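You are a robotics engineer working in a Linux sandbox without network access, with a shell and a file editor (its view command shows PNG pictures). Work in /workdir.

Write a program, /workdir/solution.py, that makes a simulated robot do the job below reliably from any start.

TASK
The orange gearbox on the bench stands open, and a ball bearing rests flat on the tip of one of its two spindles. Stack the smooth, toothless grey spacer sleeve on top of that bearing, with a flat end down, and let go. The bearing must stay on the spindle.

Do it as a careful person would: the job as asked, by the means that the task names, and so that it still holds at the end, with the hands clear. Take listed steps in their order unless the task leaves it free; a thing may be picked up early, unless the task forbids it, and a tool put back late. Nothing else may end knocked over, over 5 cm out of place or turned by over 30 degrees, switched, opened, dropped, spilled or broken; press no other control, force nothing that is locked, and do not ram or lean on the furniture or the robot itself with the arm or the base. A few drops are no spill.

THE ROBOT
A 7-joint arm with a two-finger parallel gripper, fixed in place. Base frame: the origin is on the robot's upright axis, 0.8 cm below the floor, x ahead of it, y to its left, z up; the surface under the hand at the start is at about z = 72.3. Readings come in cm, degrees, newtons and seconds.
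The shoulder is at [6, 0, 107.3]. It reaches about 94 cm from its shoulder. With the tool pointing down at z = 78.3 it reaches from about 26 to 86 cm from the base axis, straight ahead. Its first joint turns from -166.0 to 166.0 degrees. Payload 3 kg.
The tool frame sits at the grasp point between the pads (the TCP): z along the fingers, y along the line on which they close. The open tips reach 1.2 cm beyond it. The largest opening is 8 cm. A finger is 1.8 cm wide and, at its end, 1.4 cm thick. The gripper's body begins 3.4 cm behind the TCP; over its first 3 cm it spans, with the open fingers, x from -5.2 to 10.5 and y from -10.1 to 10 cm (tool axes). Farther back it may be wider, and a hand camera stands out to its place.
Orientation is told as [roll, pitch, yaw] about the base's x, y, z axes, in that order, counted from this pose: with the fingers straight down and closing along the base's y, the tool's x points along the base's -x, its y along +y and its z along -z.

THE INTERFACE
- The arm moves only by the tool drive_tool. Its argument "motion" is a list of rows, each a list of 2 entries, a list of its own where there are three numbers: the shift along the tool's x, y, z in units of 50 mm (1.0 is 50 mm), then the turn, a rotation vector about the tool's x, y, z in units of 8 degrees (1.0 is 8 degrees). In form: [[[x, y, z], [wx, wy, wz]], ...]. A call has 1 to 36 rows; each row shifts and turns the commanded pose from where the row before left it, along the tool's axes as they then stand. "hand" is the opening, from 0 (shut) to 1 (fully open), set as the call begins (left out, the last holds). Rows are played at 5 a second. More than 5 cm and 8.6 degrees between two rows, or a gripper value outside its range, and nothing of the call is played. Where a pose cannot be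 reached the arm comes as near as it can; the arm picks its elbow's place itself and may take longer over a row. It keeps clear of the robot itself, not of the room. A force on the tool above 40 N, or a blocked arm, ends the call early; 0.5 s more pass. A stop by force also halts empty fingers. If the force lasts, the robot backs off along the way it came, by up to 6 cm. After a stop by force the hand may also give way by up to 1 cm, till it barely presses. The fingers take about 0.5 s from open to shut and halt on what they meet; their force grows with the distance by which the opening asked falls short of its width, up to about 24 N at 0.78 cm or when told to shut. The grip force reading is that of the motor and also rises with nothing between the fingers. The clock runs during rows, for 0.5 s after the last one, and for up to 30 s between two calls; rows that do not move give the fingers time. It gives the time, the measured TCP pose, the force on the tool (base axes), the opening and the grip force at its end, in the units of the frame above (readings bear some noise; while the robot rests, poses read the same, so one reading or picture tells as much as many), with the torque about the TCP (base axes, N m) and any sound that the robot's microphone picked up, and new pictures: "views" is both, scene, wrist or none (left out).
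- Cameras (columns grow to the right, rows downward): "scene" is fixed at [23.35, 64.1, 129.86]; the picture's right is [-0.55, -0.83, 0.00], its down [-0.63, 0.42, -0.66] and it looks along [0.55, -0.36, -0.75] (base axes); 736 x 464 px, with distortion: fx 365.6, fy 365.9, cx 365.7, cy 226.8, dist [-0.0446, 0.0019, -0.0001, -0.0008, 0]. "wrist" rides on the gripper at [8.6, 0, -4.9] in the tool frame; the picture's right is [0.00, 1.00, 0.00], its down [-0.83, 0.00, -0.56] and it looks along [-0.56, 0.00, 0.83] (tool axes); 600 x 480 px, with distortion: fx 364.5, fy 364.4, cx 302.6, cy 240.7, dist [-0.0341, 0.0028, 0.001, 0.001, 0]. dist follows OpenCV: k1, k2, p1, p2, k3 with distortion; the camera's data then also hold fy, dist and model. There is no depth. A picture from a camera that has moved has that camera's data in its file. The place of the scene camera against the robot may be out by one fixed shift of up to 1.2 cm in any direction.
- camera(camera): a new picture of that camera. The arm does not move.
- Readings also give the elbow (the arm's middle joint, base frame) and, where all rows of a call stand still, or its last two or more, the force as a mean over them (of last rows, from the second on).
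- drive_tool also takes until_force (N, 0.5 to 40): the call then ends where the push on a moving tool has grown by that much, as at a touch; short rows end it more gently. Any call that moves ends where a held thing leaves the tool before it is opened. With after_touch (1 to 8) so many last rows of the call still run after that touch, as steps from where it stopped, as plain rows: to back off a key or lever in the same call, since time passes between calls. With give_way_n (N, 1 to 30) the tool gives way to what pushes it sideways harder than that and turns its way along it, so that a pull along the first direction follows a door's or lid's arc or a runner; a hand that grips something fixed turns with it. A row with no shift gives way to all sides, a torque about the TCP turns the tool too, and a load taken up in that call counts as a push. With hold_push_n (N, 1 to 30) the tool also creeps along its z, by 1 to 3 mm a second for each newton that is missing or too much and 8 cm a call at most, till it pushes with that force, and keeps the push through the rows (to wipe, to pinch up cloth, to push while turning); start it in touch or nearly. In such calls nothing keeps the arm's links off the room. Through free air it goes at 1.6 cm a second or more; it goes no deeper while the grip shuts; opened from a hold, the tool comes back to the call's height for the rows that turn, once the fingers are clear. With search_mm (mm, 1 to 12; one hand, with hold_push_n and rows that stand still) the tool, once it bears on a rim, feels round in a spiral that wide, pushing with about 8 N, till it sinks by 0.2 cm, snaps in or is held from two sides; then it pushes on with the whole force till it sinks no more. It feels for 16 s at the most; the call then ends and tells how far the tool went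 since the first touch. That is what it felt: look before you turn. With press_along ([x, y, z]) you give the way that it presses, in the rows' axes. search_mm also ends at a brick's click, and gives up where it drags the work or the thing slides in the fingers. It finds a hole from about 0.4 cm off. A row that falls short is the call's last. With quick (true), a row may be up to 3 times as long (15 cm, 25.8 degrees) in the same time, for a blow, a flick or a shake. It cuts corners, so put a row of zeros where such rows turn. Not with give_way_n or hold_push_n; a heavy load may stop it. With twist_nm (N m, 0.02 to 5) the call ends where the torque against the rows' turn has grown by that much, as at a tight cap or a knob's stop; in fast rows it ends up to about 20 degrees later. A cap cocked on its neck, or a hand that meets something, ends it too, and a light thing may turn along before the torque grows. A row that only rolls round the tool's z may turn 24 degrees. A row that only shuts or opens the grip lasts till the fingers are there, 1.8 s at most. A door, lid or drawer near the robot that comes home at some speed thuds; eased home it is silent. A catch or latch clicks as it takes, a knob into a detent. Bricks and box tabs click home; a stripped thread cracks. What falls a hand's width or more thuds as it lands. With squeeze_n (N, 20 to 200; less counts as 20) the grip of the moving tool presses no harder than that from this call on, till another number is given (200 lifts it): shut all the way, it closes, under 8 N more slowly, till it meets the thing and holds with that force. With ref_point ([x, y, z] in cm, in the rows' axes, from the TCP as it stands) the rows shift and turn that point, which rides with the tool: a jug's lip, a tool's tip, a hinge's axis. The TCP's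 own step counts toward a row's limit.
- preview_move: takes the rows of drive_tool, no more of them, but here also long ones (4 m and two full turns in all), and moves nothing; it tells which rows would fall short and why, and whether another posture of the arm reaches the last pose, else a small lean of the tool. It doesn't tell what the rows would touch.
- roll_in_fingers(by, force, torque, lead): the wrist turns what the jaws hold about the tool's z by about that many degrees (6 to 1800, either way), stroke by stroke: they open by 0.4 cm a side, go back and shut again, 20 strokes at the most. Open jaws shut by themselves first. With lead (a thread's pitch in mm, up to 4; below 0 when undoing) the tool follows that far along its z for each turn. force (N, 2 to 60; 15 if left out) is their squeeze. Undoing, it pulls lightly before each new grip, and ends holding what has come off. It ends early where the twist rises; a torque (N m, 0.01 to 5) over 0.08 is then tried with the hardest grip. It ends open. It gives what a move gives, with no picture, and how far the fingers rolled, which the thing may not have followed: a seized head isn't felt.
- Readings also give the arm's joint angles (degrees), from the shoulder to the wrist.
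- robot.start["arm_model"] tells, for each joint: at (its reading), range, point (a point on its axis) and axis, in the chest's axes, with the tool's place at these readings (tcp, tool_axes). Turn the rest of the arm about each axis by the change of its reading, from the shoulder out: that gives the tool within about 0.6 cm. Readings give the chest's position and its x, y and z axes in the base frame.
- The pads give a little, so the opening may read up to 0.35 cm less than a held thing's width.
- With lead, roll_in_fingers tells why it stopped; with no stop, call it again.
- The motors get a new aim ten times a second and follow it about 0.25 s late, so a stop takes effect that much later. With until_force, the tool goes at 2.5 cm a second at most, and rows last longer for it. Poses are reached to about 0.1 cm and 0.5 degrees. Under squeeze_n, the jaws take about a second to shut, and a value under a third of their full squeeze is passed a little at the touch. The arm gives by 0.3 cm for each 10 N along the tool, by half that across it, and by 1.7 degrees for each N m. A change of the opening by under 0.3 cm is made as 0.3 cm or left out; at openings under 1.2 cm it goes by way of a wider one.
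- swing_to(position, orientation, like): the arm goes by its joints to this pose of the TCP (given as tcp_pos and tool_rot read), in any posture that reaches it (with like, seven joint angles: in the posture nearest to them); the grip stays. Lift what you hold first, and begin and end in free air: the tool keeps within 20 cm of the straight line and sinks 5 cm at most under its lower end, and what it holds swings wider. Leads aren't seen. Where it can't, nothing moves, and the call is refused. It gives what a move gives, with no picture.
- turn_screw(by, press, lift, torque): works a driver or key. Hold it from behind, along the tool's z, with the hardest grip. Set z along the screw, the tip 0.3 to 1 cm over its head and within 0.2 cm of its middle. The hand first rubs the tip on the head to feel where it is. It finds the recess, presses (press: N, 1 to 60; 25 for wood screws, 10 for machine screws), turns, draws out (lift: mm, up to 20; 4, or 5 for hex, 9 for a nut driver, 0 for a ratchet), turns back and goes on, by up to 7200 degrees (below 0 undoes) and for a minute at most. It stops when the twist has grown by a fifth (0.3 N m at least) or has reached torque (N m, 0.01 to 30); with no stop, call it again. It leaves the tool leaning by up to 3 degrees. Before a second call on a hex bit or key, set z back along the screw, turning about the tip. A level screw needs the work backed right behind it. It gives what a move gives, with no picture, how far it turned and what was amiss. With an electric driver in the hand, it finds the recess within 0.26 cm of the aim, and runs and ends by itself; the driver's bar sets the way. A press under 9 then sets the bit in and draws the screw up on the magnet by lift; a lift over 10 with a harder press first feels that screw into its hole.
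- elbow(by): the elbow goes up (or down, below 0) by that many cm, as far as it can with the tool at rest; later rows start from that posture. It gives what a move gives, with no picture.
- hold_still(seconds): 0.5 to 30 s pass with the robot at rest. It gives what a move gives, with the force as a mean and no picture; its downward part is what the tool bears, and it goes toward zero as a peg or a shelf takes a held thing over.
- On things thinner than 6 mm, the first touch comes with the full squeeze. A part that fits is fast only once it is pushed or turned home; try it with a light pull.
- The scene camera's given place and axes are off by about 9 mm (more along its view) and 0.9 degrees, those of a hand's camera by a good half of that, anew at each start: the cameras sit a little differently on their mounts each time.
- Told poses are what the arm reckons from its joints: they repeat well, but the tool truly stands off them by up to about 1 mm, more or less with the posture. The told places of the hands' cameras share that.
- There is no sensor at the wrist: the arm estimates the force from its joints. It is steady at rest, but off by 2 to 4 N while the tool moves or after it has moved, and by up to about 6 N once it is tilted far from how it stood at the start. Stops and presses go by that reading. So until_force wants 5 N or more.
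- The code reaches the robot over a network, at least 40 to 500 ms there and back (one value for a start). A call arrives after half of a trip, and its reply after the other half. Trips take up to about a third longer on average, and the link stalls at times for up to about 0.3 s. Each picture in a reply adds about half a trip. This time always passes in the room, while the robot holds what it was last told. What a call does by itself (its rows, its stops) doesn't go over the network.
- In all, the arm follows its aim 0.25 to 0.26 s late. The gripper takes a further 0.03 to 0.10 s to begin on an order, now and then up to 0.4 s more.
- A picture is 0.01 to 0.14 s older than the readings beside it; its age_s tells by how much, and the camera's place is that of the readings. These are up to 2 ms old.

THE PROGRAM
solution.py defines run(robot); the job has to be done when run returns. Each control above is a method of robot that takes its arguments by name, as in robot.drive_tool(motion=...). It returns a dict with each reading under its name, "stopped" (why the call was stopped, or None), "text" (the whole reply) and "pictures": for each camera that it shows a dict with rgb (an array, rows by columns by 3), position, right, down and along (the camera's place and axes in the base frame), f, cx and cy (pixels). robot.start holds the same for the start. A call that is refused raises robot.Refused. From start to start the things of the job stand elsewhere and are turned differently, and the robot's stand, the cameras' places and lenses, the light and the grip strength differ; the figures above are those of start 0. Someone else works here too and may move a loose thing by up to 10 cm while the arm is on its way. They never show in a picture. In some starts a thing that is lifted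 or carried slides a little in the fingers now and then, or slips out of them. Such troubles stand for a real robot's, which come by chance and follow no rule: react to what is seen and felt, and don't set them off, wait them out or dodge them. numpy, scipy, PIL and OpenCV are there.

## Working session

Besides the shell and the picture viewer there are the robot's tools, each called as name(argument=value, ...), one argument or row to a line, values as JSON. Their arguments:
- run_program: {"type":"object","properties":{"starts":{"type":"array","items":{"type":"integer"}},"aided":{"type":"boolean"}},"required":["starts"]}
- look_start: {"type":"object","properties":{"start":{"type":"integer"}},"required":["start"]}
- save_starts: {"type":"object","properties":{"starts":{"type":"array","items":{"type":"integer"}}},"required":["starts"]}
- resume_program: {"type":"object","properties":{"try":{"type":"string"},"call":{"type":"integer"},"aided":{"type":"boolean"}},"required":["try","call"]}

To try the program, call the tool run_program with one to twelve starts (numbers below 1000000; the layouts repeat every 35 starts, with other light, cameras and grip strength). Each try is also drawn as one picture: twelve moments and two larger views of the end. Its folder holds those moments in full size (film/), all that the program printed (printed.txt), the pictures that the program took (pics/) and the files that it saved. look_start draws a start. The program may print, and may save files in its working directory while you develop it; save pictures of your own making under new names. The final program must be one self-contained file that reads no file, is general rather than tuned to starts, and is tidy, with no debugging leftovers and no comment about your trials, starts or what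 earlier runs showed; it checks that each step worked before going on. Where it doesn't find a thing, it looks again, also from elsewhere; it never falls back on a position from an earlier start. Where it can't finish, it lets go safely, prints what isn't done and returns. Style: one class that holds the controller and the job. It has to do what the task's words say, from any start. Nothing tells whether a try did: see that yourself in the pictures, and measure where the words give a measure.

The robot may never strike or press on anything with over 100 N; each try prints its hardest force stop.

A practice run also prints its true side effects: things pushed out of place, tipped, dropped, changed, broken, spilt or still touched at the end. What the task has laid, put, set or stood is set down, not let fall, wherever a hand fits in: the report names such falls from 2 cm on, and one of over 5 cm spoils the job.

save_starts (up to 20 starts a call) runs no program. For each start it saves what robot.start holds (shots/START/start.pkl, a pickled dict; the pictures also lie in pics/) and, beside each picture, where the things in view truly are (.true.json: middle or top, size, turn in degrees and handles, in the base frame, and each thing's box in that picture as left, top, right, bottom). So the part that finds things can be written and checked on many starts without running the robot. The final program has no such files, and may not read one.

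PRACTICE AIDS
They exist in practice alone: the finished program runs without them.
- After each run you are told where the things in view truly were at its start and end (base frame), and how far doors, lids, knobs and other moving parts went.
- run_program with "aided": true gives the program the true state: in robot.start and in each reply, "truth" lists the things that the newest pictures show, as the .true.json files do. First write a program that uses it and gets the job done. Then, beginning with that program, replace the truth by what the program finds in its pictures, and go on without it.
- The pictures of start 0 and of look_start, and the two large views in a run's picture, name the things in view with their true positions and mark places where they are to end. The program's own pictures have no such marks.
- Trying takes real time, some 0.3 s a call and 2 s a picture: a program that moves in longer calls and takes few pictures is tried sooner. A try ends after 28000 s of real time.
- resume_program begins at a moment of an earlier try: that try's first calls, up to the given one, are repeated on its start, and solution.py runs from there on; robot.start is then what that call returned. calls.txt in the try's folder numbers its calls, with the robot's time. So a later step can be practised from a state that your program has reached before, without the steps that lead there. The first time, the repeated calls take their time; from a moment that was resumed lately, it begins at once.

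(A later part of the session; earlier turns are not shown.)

```bash
cd /workdir && sed -n 330,680p solution.py
```

```text
    for width in (1.0, 0.5, 0.0, 0.0):
        state = guess + spread @ change
        strength, moves = rim_profiles(view, gradients, state, spread, rims, offsets, hidden)
        if len(strength) < 8:
            break
        if width:
            step = vote_on_edges(strength, moves, offsets, change, width)
        else:
            step, support = settle_on_edges(strength, moves, offsets, change)
        change = change + step
    state = guess + spread @ change
    return SimpleNamespace(top=state[:3], normal=normed(state[3:]), support=support)


def spacer_is_at(view, top, normal, aside, beyond, hidden=None):
    """Whether the spacer's top face shows at a place, or at most so far aside or beyond."""
    fit = fit_rims(view, SPACER_AT_GEARBOX[:2], top, (0.2, 0.3), normal, hidden=hidden)
    sight, shift = normed(top - view.place), fit.top - top
    return (fit.support > 0.6 and -0.5 < shift @ sight < beyond
            and np.linalg.norm(np.cross(shift, sight)) < aside)


def chamfer_glint(view, top):
    """How brightly the far side of the bore's chamfer shines. Only one end has this chamfer."""
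    away = direction(top - view.place) + np.linspace(-60, 60, 41)
    points = top + unit(away)[:, None] * np.linspace(0.65, 1.15, 26)[:, None]
    light = ndimage.uniform_filter1d(lightness(sample(view.rgb, project(view, points))), 5, axis=0)
    beside = np.maximum(light[:, :4].mean(axis=1), light[:, -4:].mean(axis=1))
    return np.percentile(light[:, 7:19].max(axis=1) - beside, 70)


def spacer_middle(fit):
    return fit.top - fit.normal * SPACER_H / 2


def grip_point(fit):
    depth = SPACER_H / 2 * abs(fit.normal[2]) + SPACER_R * np.linalg.norm(fit.normal[:2])
    return raised(spacer_middle(fit), GRIP_HEIGHT - depth)


def lean(normal):
    """How far a face is from level."""
    return np.degrees(np.arctan2(np.linalg.norm(normal[:2]), normal[2]))


# ----------------------------------------------------------- maps from above

def level_grid(middle, half, step):
    """Points on a level square; x grows with the columns and y with the rows."""
    ticks = np.arange(-round(half / step), round(half / step) + 1) * step
    x, y = np.meshgrid(ticks, ticks)
    return middle + np.dstack([x, y, np.zeros_like(x)])


def from_above(view, grid):
    """The picture laid onto a level grid, and where it shows that grid."""
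    px = project(view, grid)
    return sample(view.rgb, px), in_picture(view, px) & ~behind_fingers(view, grid)


def ring_mean(image, inner, outer, step):
    radius = np.linalg.norm(level_grid(0, outer, step), axis=-1)
    kernel = ((radius >= inner) & (radius <= outer)).astype(np.float32)
    return cv2.filter2D(image.astype(np.float32), -1, kernel / kernel.sum())


def edge_field(gx, gy, faint):
    """Edge directions as doubled angles, fading out where the slope is faint."""
    return np.array([gx * gx - gy * gy, 2 * gx * gy]) / (gx * gx + gy * gy + faint ** 2)


def circle_cover(edges, radius, step):
    """How much of a circle around each cell runs along edges."""
    offset = level_grid(0, radius + 0.4, step)
    band = np.exp(-0.5 * ((np.linalg.norm(offset, axis=-1) - radius) / 0.08) ** 2)
    turn = 2 * np.arctan2(offset[..., 1], offset[..., 0])
    cover = sum(cv2.filter2D(part, -1, (band * wave(turn) / band.sum()).astype(np.float32))
                for part, wave in zip(edges, (np.cos, np.sin)))
    return np.maximum(cover, 0)


def peaks(score, least, grid, step, reach):
    """(score, place) wherever a score has a clear peak within reach, best first."""
    top = (score >= ndimage.maximum_filter(score, int(4 / step))) & (score > least)
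    found = sorted(zip(score[top], grid[top]), key=lambda peak: -peak[0])
    return [peak for peak in found if 15 < apart(peak[1], SHOULDER) < reach]


def bearing_candidates(view, middle, half):
    """Places of rings of the bearing's size with orange around them."""
    step = 0.2
    grid = level_grid(middle, half, step)
    rgb, shown = from_above(view, grid)
    edges = edge_field(*slopes(np.log(rgb[..., 2] + 25), 0.6), 0.03)
    around = (ring_mean(orange(rgb) * shown, 2.7, 4.6, step)
              / (ring_mean(shown, 2.7, 4.6, step) + 0.05))
    score = (circle_cover(edges, BEARING_R, step) * circle_cover(edges, BEARING_BORE, step)
             * np.clip(2.5 * around - 0.8, 0, 1))
    return [place for _, place in peaks(score * shown, 0.35, grid, step, 96)]


def spacer_candidates(view, bench, normal):
    """(score, place, normal) of plain grey faces with the spacer's rim and bore."""
    step, along = 0.125, view.axes[:, 2]
    height = bench + SPACER_H * normal[2] + SPACER_R * np.linalg.norm(normal[:2])
    distance = (height - view.place[2]) / along[2]
    face = face_axes(normal)
    slanted = face - np.outer(face[:, 2] / along[2], along)
    grid = view.place + distance * along + level_grid(0, min(distance, 45), step)[..., :2] @ slanted
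    px = project(view, grid)
    rgb = sample(view.rgb, px)
    light = lightness(rgb)
    gx, gy = slopes(light, 0.8)
    slope, edges = np.hypot(gx, gy), edge_field(gx, gy, 0.012)
    hollow = ring_mean(light, 1.15, 1.85, step) - ring_mean(light, 0.5, 0.8, step)
    rough = ring_mean(slope, 1.35, 1.65, step) / (ring_mean(slope, 0.75, 1.05, step) + 1e-3)
    score = (circle_cover(edges, SPACER_R, step) * circle_cover(edges, SPACER_BORE, step)
             * np.clip(0.3 + 2 * hollow, 0, 1) * np.clip(1.5 - 4 * rough, 0, 1)
             * np.clip(3 - 10 * ring_mean(saturation(rgb), 1.15, 1.85, step), 0, 1))
    least = 0.27 if lean(normal) else 0.35   # a leaning face loses its lower rim in its shadow
    found = peaks(score * in_picture(view, px, 5), least, grid, step, 86)
    return [(*peak, normal) for peak in found]


def spot_spacer(view, bench):
    """The fit of the spacer in a view, be it flat, leaning or on its side, or None."""
    fits = [fit_rims(view, SPACER_ON_BENCH, place, (0.3, 0.5))
            for _, place, _ in spacer_candidates(view, bench, UP)[:1]]
    aslant = lean(-view.axes[:, 2]) > 30    # then it looks much alike flat and on its side
    if aslant or not fits or fits[0].support < 0.7:
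        normals = [np.sin(tilt) * unit(toward) + np.cos(tilt) * UP
                   for tilt, count in zip(np.radians([22, 42, 62, 90]), (8, 12, 16, 24))
                   for toward in np.arange(count) * 360 / count]
        found = [candidate for normal in normals if -normal @ view.axes[:, 2] > 0.25
                 for candidate in spacer_candidates(view, bench, normal)]
        fits += [fit_rims(view, SPACER_ON_BENCH, place, (0.3, 0.5), normal, 0.15)
                 for _, place, normal in sorted(found, key=lambda peak: -peak[0])[:8]]
    sure = [fit for fit in fits if fit.support > (0.75 if lean(fit.normal) else 0.55)]
    return max(sure, key=lambda fit: fit.support, default=None)


def bare_bench(view, grid):
    """Which cells of a map show nothing but the plain bench top."""
    rgb, shown = from_above(view, grid)
    light = lightness(rgb)
    plain = shown & (np.hypot(*slopes(light, 0.7)) < 0.035) & (saturation(rgb) < 0.2)
    if not plain.any():
        return plain
    tint = cv2.GaussianBlur(np.log((rgb[..., 0] + 25) / (rgb[..., 2] + 25)), (0, 0), 1)
    plain &= abs(tint - np.median(tint[plain])) < 0.08
    plain &= light > np.percentile(light[shown], 70) - 0.5
    disc = cv2.getStructuringElement(cv2.MORPH_ELLIPSE, (9, 9))
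    patches, _ = ndimage.label(cv2.morphologyEx(np.uint8(plain), cv2.MORPH_OPEN, disc))
    return (patches > 0) & (np.bincount(patches.ravel())[patches] * MAP_STEP ** 2 > 25)


def lowest_cell(cost):
    return np.unravel_index(np.argmin(cost), cost.shape)


def cheapest_path(cost, start, end):
    """The cells (row, column) of the cheapest way across a map."""
    cells = np.arange(cost.size).reshape(cost.shape)
    steps = ((0, 1), (1, 0), (1, 1), (1, -1))
    here = np.tile(cells[1:-1, 1:-1].ravel(), len(steps))
    there = np.concatenate([np.roll(cells, step, (0, 1))[1:-1, 1:-1].ravel() for step in steps])
    length = np.repeat(np.linalg.norm(steps, axis=1), len(here) // len(steps))
    fare = length * (cost.flat[here] + cost.flat[there])
    graph = coo_matrix((fare, (here, there)), (cost.size, cost.size))
    _, before = dijkstra(graph.tocsr(), False, cells[end], return_predecessors=True)
    path = [cells[start]]
    while before[path[-1]] >= 0:
        path.append(before[path[-1]])
    return np.unravel_index(path, cost.shape)


# ------------------------------------------------------------------- the job

class SpacerStacker:
    """Drives the arm and does the job, checking each step before the next."""

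    def __init__(self, robot):
        self.robot = robot
        self.reading = robot.start
        self.mount = np.zeros(6)    # error of the hand camera's told place and axes
        self.bench = NOMINAL_BENCH
        self.bearing = None         # middle of the bearing's top face
        self.station = None         # pose beside the gearbox where the held spacer is measured
        self.last_seen = None       # where the spacer was last seen or held
        self.gripped = None         # the middle of its top face, in the tool frame
        self.laying_tilt = None     # the hand's tilt at which it is to be set down
        self.overturned = False     # whether it seemed upside down at the last pick
        self.turnovers = 0
        self.blocked = []           # grips on the way to which the hand met something
        self.gearbox_view = None    # the gearbox from straight above
        self.bench_views = []       # views from which the bare bench is mapped
        view = self.view()
        self.lens = (view.place - self.pose[:3]) @ tool_axes(self.pose)
        self.gaze = view.axes[:, 2] @ tool_axes(self.pose)

    def run(self):
        try:
            self.find_bearing()
            self.survey_bench()
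            self.measure_bearing()
            for _ in range(MOST_PICKS):
                if self.pick_spacer() and self.carry(self.station):
                    self.stack()
                    if not self.holding and self.stack_stands():
                        self.move(raised(self.station, 12))
                        print("Done: the spacer stands on the bearing, and the hand is clear.")
                        return
                self.empty_hand()
            raise RuntimeError("it could not be brought there in a sure grip")
        except (RuntimeError, self.robot.Refused) as trouble:
            self.let_go_safely()
            print(f"Not done: the spacer is not stacked on the bearing, because {trouble}.")

    # ------------------------------------------------------------ controller

    @property
    def pose(self):
        return np.r_[self.reading["tcp_pos"], self.reading["tool_rot"]]

    @property
    def holding(self):
        return self.spans(2 * SPACER_R) or self.spans(SPACER_H)

    @property
    def fell_short(self):
        return "out of reach" in self.reading["text"]

    def spans(self, width):
        return abs(self.reading["finger_gap"] - width) < 0.45

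    def view(self):
        """The hand camera's picture in the newest reading."""
        return remount(make_view(self.reading["pictures"]["wrist"], True), self.mount)

    def play(self, rows, rest=2, **options):
        """Play rows and come to rest. Returns whether the tool met something."""
        rows = rows + [[[0, 0, 0], [0, 0, 0]]] * rest
        for first in range(0, len(rows), 36):
            self.reading = self.robot.drive_tool(motion=rows[first:first + 36], **options)
            stopped = self.reading["stopped"]
            if stopped or self.fell_short:
                return bool(stopped) and "left the tool" not in stopped
        return False

    def move(self, *goals, step=3.0, **options):
        """Go through the poses. Returns whether the last one was reached."""
        met = self.play(rows_through(self.pose, goals, step), **options)
        if met and "until_force" not in options:
            raise RuntimeError("the arm met something on its way")
        return not met and np.linalg.norm((self.pose - goals[-1])[:3]) < 0.5

    def look(self, *goals, **options):
        """Go through the poses and take a picture with the hand at rest."""
        self.move(*goals, rest=3, views="wrist", **options)
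        return self.view()

    def aloft(self, pose):
        """The pose, at least high enough to clear the things on the bench."""
        return at_height(pose, max(pose[2], self.bench + 15))

    def fly_to(self, goal, hand=1.0):
        """Lead the empty hand to a pose and take a picture. Returns whether it got there.

        It is quick only high up and short of the fixtures, and feels the rest of its way.
        """
        if abs(self.reading["joint angles"][2]) > 70:
            self.untangle()
        start, end = self.aloft(self.pose), self.aloft(goal)
        quick = [start]
        if apart(start, end) > 10 or abs(to_polar(end)[5] - to_polar(start)[5]) > 30:
            quick += [eased(drawn_in(pose, CLEAR_REACH)) for pose in (start, end)]
        if apart(end, SHOULDER) < CLEAR_REACH:
            quick.append(end)
        self.move(*quick, hand=hand)
        return self.move(end, goal, step=1.5, until_force=GUARD, views="wrist")

    def untangle(self):
        """Swing the shoulder back to its usual posture, high up."""
        start, pose = self.aloft(self.pose), self.lookout(azimuth(self.pose), 22)
        if self.move(start, eased(drawn_in(start, CLEAR_REACH)), pose):
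            with suppress(self.robot.Refused):
                self.reading = self.robot.swing_to(
                    position=pose[:3].tolist(), orientation=pose[3:].tolist(),
                    like=[float(azimuth(pose)), -5, 0, 116, 0, 92, 0])

    def touch_down(self, goal):
        """Lower the hand toward a goal. Returns whether it bore twice on the same spot."""
        for _ in range(4):
            height = self.pose[2]
            if not self.play(rows_through(self.pose, [goal], 0.12), until_force=7):
                return False
            if height - self.pose[2] < 0.08:
                return True
        return False

    def aim(self, target, turn, tilt, distance):
        """The pose from which the hand camera looks straight at a point."""
        pose = pose_at(target, turn, tilt)
        pose[:3] -= tool_axes(pose) @ (self.lens + distance * self.gaze)
        return pose

    def lookout(self, toward, tilt):
        """A high pose near the robot, from which to look over the bench."""
        return from_polar(np.array([44, np.clip(toward, -115, 115), self.bench + 40, 0, tilt, 0]))

    def finger_cover(self, view):
        """A test for points that the fingers hide from the hand camera."""
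        tcp, axes, gap = self.pose[:3], tool_axes(self.pose), self.reading["finger_gap"]

        def hidden(points):
            line = (np.linspace(points, 0.6 * points + 0.4 * view.place, 12) - tcp) @ axes
            return ((abs(line[..., 0]) < 1.1) & (abs(line[..., 1]) > gap / 2 - 0.15)
                    & (line[..., 2] < 1.4)).any(axis=0)

        return hidden

    # ---------------------------------------------------- bearing and bench

    def start_views(self):
        return [make_view(picture, name == "wrist")
                for name, picture in self.robot.start["pictures"].items()]

    def find_bearing(self):
        """Look round the bench till the bearing shows straight ahead of the hand."""
        level = at_height(SHOULDER, self.bench + BEARING_HEIGHT)
        hints = [place for view in self.start_views()
                 for place in bearing_candidates(view, level, 96)[:1]]
        sweep = azimuth(self.pose) + np.array([0, 45, 90, -45, -90, -135, 135])
        for toward in [*map(azimuth, hints), *sweep]:
            for _ in range(2):
                view = self.look(self.lookout(toward, -10), hand=1.0)
                found = bearing_candidates(view, level, 96)
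                if not found:
                    break
                toward = azimuth(found[0])
                if abs(toward - azimuth(self.pose)) < 8:
                    self.bearing = found[0]
                    self.bench_views.append(view)
                    return
        raise RuntimeError("no bearing was seen in an orange gearbox")

    def survey_bench(self):
        """Look over the bench between the robot and the gearbox, and note the spacer."""
        views = [self.look(self.lookout(azimuth(self.bearing) + side, 22)) for side in (-25, 25)]
        self.bench_views += views
        found = [peak for view in views + self.start_views()
```

```bash
cd /workdir && sed -n 680,1018p solution.py
```

```text
        found = [peak for view in views + self.start_views()
                 for peak in spacer_candidates(view, self.bench, UP)]
        if found:
            self.last_seen = max(found, key=lambda peak: peak[0])[1]

    def measure_bearing(self):
        """Sight the bearing from all round, which also tells how the camera is mounted."""
        sightings = []

        def sight(*way, rough):
            for lift in (0, 1.5, 3):
                view = self.look(*(raised(pose, lift) for pose in way))
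                near = bearing_candidates(view, self.bearing, 8) if rough else []
                slack = (0.5, 1.0) if rough else (0.2, 0.4)
                fit = fit_rims(view, BEARING, (near + [self.bearing])[0], slack)
                if fit.support > 0.5 and apart(self.pose, way[-1]) < 2:
                    sightings.append((view, in_camera(view, fit.top)))
                    self.bench_views.append(view)
                    self.mount, self.bearing = solve_mount(sightings)
                    self.bench = self.bearing[2] - BEARING_HEIGHT
                    return view
            raise RuntimeError("the bearing could not be measured from close by")

        def facing(turn, tilt, reach):
            return drawn_in(self.aim(self.bearing, turn, tilt, 25), reach)

        sight(facing(0, -5, 75), rough=True)
        sight(facing(90, 0, 76), rough=True)
        self.gearbox_view = sight(facing(180, 15, 76), facing(180, GRIP_TILT, 90), rough=True)
        self.station = self.choose_station()
        sight(raised(self.station, 4), self.station, rough=False)
        sight(pose_at(raised(self.bearing, HOVER_HEIGHT), 180), rough=False)

    def confirm_bearing(self):
        """Fit the bearing at its place, if need be in a second picture from a little higher."""
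        fit = fit_rims(self.view(), BEARING, self.bearing, (0.1, 0.03))
        if fit.support < 0.55:
            fit = fit_rims(self.look(raised(self.pose, 1)), BEARING, self.bearing, (0.1, 0.03))
        if fit.support < 0.55:
            raise RuntimeError("the bearing no longer rests on its spindle")
        self.bearing = fit.top

    def room_map(self):
        """A 1 cm grid over the bench, with each cell's distance from all but bare bench."""
        grid = level_grid(at_height((self.pose[:3] + self.bearing) / 2, self.bench), 50, MAP_STEP)
        bare = np.any([bare_bench(remount(view, self.mount), grid)
                       for view in self.bench_views], axis=0)
        return grid[::4, ::4], ndimage.distance_transform_edt(bare)[::4, ::4] * MAP_STEP

    def choose_station(self):
        """A pose over bare bench that still has the bearing in the hand camera's view."""
        grid, room = self.room_map()
        short, aside = ((self.bearing - grid) @ unit(azimuth(self.bearing) + side)
                        for side in (0, 90))
        cost = short + 0.2 * abs(aside) - 3 * np.minimum(room, 3)
        cost += 100 * ((abs(short - 9.5) > 1.2) | (abs(aside) > 7))
        place = at_height(grid[lowest_cell(cost)], self.bearing[2] + HOVER_HEIGHT)
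        return np.r_[place, pose_at(self.bearing, 180)[3:]]

    # --------------------------------------------------------------- picking

    def overhead(self, place):
        """The pose for a close look straight down on a place on the bench."""
        place = at_height(place, self.bench + SPACER_H)
        return self.aim(place, turn_range(place)[1], GRIP_TILT, 24)

    def search_poses(self, place):
        """Poses that look on a place from above, then aslant for a spacer on its side."""
        place, distance = at_height(place, self.bench + SPACER_H), apart(place, SHOULDER)
        yield self.overhead(place)
        yield self.aim(place, 55, -10 if distance > 36 else 68, 32)
        yield self.aim(place, -48, -10 if distance > 45 else 68, 32)
        if distance > 60:
            yield drawn_in(self.aim(place, 175, 5, 24), 76)

    def likely_places(self):
        """The spacer's last place, then those that a look round the bench suggests."""
        if self.last_seen is not None:
            yield self.last_seen
        for side in (0, -40, 40, 80, -80):
            for tilt in (25, 0):
                self.fly_to(self.lookout(azimuth(self.bearing) + side, tilt))
                spacer = spot_spacer(self.view(), self.bench)
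                if spacer:
                    yield spacer.top

    def find_spacer(self):
        """The spacer's fit, and a view of its surroundings from straight above."""
        for pose in (pose for place in self.likely_places() for pose in self.search_poses(place)):
            self.fly_to(pose)
            spacer = spot_spacer(self.view(), self.bench)
            if spacer and apart(self.view().place, spacer.top) > 4:
                self.fly_to(self.overhead(spacer.top))
                if lean(spacer.normal) < 45:
                    spacer = spot_spacer(self.view(), self.bench)
            if spacer:
                self.bench_views.append(self.view())
                return spacer, self.view()
        raise RuntimeError("it was not found within reach")

    def choose_attitude(self, point, choices, view):
        """Of (turn, tilt, drawback) choices, the pose that is clearest of other things."""
        grid = level_grid(at_height(point, self.bench), 16, MAP_STEP)
        heights = 3.5 * (from_above(view, grid)[1] & ~bare_bench(view, grid))
        rgb, shown = from_above(remount(self.gearbox_view, self.mount), grid + WALL_HEIGHT * UP)
        walls = ndimage.binary_opening(orange(rgb) > 0.5) & shown & (apart(grid, self.bearing) < 13)
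        heights[ndimage.binary_dilation(walls)] = WALL_HEIGHT + 0.5
        heights[apart(grid, self.bearing) < 3] = BEARING_HEIGHT + 1.5

        def cost(choice):
            turn, tilt, drawback = choice
            axes = tool_axes(pose_at(point, turn, tilt))
            hand = point + np.vstack([FINGER_POINTS, BODY_POINTS]) @ axes.T
            columns, rows, _ = np.round((hand - grid[0, 0]) / MAP_STEP).astype(int).T
            overlap = np.maximum(heights[rows, columns] - (hand[:, 2] - self.bench), 0)
            if (overlap * (heights[rows, columns] > WALL_HEIGHT)).max() > 0.8:
                return np.inf
            fingers, body = np.split(overlap, [len(FINGER_POINTS)])
            return 4 * fingers.mean() + 15 * body.mean() + drawback

        best = min(choices, key=cost)
        if np.isinf(cost(best)):
            raise RuntimeError("it lies where the hand cannot get at it")
        return pose_at(point, *best[:2])

    def choose_grip(self, spacer, view, tilt):
        """A grip across a level diameter, or by the ends if it has rolled against something."""
        point = at_height(spacer_middle(spacer), max(spacer_middle(spacer)[2], self.bench + 2))
        least, easiest, most = turn_range(point)
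        blocked = [unit(grip[5]) for grip in self.blocked if apart(grip, point) < 2]
        choices = []
        for turn in np.arange(-80, most, 3):
            ahead, across = unit(azimuth(point) + turn + np.array([0, 90]))
            askew = abs(across @ spacer.normal)
            if blocked and lean(spacer.normal) > 75:
                askew = min(askew, abs(ahead @ spacer.normal))
            tried = sum(way @ ahead > 0.9 for way in blocked)
            drawback = 30 * max(askew - 0.06, 0) + abs(turn - easiest) / 300 + 2 * tried
            choices.append((turn, tilt, drawback) if turn >= least else (turn, 10, drawback + 1))
        return self.choose_attitude(point, choices, view)

    def refit(self, spacer, slack):
        """Fit the spacer again, in the picture just taken between the open fingers."""
        view, top, normal = self.view(), spacer.top, spacer.normal
        if normal @ (view.place - spacer_middle(spacer)) < 0:
            top, normal = top - SPACER_H * normal, -normal
        return fit_rims(view, SPACER_ON_BENCH, top, (slack, 1.5 * slack), normal,
                        0.08 * (lean(normal) > 0), self.finger_cover(view))

    def seems_overturned(self, spacer):
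        """Whether the spacer seems to have landed upside down since it was first gripped."""
        return (self.gripped is not None and self.turnovers < MOST_TURNOVERS
                and lean(spacer.normal) < 5 and abs(self.pose[4] - GRIP_TILT) < 5
                and chamfer_glint(self.view(), spacer.top) < 0.25)

    def pick_spacer(self):
        """Grip the spacer. Returns whether it is held so that it can be stacked.

        Dark surroundings dull the chamfer's glint, so the spacer is gripped for
        tipping only if it still seems overturned after being moved to free bench.
        """
        spacer, view = self.find_spacer()
        may_tip = self.overturned and 36 < apart(spacer.top, SHOULDER) < 61
        self.overturned = False
        for tilt in (GRIP_TILT, TIPPING_TILTS[0]):
            grip = self.choose_grip(spacer, view, tilt)
            if not self.fly_to(raised(grip, 3.3), hand=AJAR):
                self.blocked.append(grip)
                return self.again("The hand could not get near the spacer")
            spacer = self.refit(spacer, 0.3)
            if spacer.support < 0.45:
                return self.again("The spacer is no longer where it was")
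            self.overturned |= self.seems_overturned(spacer)
            if not (self.overturned and may_tip):
                break
        if not self.close_on(spacer, np.r_[grip_point(spacer), grip[3:]]):
            return False
        if grip[4] == TIPPING_TILTS[0]:
            self.laying_tilt = TIPPING_TILTS[1]
            self.turnovers += 1
        if self.overturned or self.spans(SPACER_H) or abs(self.laying_tilt - GRIP_TILT) > 5:
            return self.again("The spacer has to be set upright first")
        return True

    def close_on(self, spacer, grip):
        """Lower the open fingers round the spacer and shut them. Returns whether they hold it."""
        self.move(raised(grip, 2), step=1.0, until_force=GUARD)
        if self.touch_down(grip) or self.fell_short:
            self.blocked.append(grip)
            return self.again("The fingers could not get down beside the spacer")
        self.look(grip)
        if lean(spacer.normal) < 5:
            spacer = self.refit(spacer, 0.15)
            if spacer.support < 0.35 or apart(spacer.top, self.pose) > 0.5:
                return self.again("The spacer is not between the fingers")
        top, normal = np.array([spacer.top - self.pose[:3], spacer.normal]) @ tool_axes(self.pose)
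        level_tilt = (np.degrees(np.arctan2(normal[0], -normal[2])) + 80) % 180 - 80
        self.gripped, self.laying_tilt = top * [1, 0, 1], np.clip(level_tilt, -15, 40)
        self.play([], rest=4, hand=0.0)
        return self.holding or self.again("The fingers missed the spacer")

    @staticmethod
    def again(reason):
        print(f"{reason}; trying again.")
        return False

    # -------------------------------------------------------------- carrying

    def carry_height(self, place):
        """Low over the bench, rising to clear the gearbox."""
        return np.interp(apart(place, self.bearing), [14, 22],
                         [self.bearing[2] + HOVER_HEIGHT, self.bench + CARRY_HEIGHT])

    def carry(self, goal):
        """Take the spacer to a pose, over bare bench. Returns whether it got there."""
        grid, room = self.room_map()
        distance = apart(grid, SHOULDER)
        cost = 1 + 12 * np.clip(1 - room / 6, 0, 1) ** 2
        cost += 50 * ((distance < 28) | (distance > apart(self.station, SHOULDER) + 1))
        start, end = (lowest_cell(apart(grid, pose)) for pose in (self.pose, goal))
        cells = cheapest_path(cost, start, end)
        path = ndimage.uniform_filter1d(grid[cells], 5, axis=0, mode="nearest")[2:-2:2]
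        turns = np.linspace(to_polar(self.pose)[5], to_polar(goal)[5], len(path))
        most = np.interp(apart(path, SHOULDER), [30, 55], [50, 200])
        way = [pose_at(at_height(place, self.carry_height(place)), turn)
               for place, turn in zip(path, np.clip(turns, turn_range(path)[0], most))]
        lifted = at_height(self.pose, self.carry_height(self.pose))
        self.look(raised(self.pose, 0.5), *map(eased, [lifted, *way]), goal)
        if not self.holding:
            return self.again("The spacer has slipped out of the fingers")
        return not self.fell_short or self.again("The arm cannot get there in this posture")

    def set_down(self):
        """Lower the held spacer onto free bench, as near level as the hand can turn it."""
        grid, room = self.room_map()
        cost = apart(grid, self.pose) + 6 * np.clip(9 - room, 0, 9)
        cost += 100 * ((apart(grid, self.bearing) < 22) | (abs(apart(grid, SHOULDER) - 50) > 10))
        spot = grid[lowest_cell(cost)]
        if self.carry(pose_at(raised(spot, CARRY_HEIGHT), 70)):
            choices = [(turn, self.laying_tilt, abs(turn - 70) / 300)
                       for turn in range(60, 101, 10)]
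            around = level_grid(spot, 14, 1)
            view = max(self.bench_views, key=lambda seen: from_above(seen, around)[1].sum())
            laying = self.choose_attitude(raised(spot, 2.5), choices, view)
            self.move(raised(laying, 1.5), until_force=GUARD)
        if self.holding:
            self.touch_down(at_height(self.pose, self.bench + 0.7))

    def empty_hand(self):
        """Set down what is held, open the fingers and rise."""
        if self.holding:
            self.set_down()
        self.last_seen = self.pose[:3]
        self.play([], rest=4, hand=AJAR)
        self.move(self.aloft(self.pose), step=1.5)

    def let_go_safely(self):
        try:
            self.empty_hand()
        except (RuntimeError, self.robot.Refused):
            if self.holding:
                self.touch_down(at_height(self.pose, self.bench + 0.7))
            self.play([], rest=4, hand=AJAR)
            self.move(raised(self.pose, 8), until_force=GUARD)

    # -------------------------------------------------------------- stacking

    def measure_held(self):
        """At the station, fit the bearing and the held spacer in one picture."""
        self.confirm_bearing()
        view = self.view()
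        gripped = self.pose[:3] + tool_axes(self.pose) @ self.gripped
        held = max((fit_rims(view, SPACER_AT_GEARBOX, raised(gripped, -sunk), (0.25, 0.4),
                             lean_slack=0.05, hidden=self.finger_cover(view))
                    for sunk in (0.0, 0.5, 1.0)), key=lambda fit: fit.support)
        slid = np.linalg.norm(held.top - gripped) > 1.0 or lean(held.normal) > 6
        return held if held.support > 0.62 and not slid else None

    def stack(self):
        """Set the spacer on the bearing and let go; keep it if it needs a new grip."""
        for attempt in range(5):
            held = self.holding and self.measure_held()
            if not held:
                self.again("The spacer has slid too far in the fingers")
                return
            if self.lower_onto_bearing(held, 0.05 + 0.015 * attempt) or not self.holding:
                self.play([], rest=5, hand=AJAR)
                self.move(raised(self.pose, 4), step=0.7)
                return
            self.again("The spacer does not sit true on the bearing")
            self.look(raised(self.pose, 0.2), raised(self.pose, 2),
                      at_height(self.station, self.pose[2] + 2), self.station, step=1.5)

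    def lower_onto_bearing(self, held, slack):
        """Bring the spacer level and centred into touch. Returns whether it sits so."""
        view = self.view()
        top, normal = in_camera(view, held.top), held.normal @ view.axes
        level = Rotation.from_rotvec(np.cross(held.normal, UP))
        seat = np.r_[raised(self.bearing, SPACER_H) - level.apply(held.top - self.pose[:3]),
                     (level * rotation(self.pose)).as_euler("xyz", degrees=True)]

        def top_face(view):
            return view.place + view.axes @ top, view.axes @ normal

        def unmoved(view):
            hidden = self.finger_cover(view)
            return self.holding and spacer_is_at(view, *top_face(view), 0.055, slack, hidden)

        def imbalance(view):
            """The share of the stack's balance that the spacer's offset and lean use up."""
            middle, axis = top_face(view)
            offset = apart(middle - (SPACER_H + BEARING_H) * axis, self.bearing)
            return offset / TOPPLING_OFFSET + lean(axis) / TOPPLING_LEAN

        way = [at_height(self.pose, seat[2] + 1.7), raised(seat, 1.7), raised(seat, 0.7)]
        view, touch = self.look(*way, step=1.5), seat[2]
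        for allowed in (0.3, 0.37, 0.44, 0.5):
            if self.fell_short or not unmoved(view):
                break
            rows = rows_through(self.pose, [raised(seat, 0.45), raised(seat, -0.6)], 0.06)
            met = self.play(rows, until_force=5, views="wrist")
            if met and abs(self.pose[2] - touch) < 0.2 and imbalance(self.view()) < allowed:
                return unmoved(self.view())
            touch = self.pose[2]
            view = self.look(at_height(self.pose, seat[2] + 0.6), step=0.2)
        return False

    def stack_stands(self):
        """Look aslant on the gearbox. Returns whether the spacer stands on the bearing."""
        for height in (9, 12):
            view = self.look(raised(self.pose, 3), pose_at(raised(self.bearing, height), 180))
            if spacer_is_at(view, raised(self.bearing, SPACER_H), UP, 0.3, 0.7):
                return True
        self.confirm_bearing()
        return self.again("The spacer is not on the bearing")


def run(robot):
    SpacerStacker(robot).run()
```

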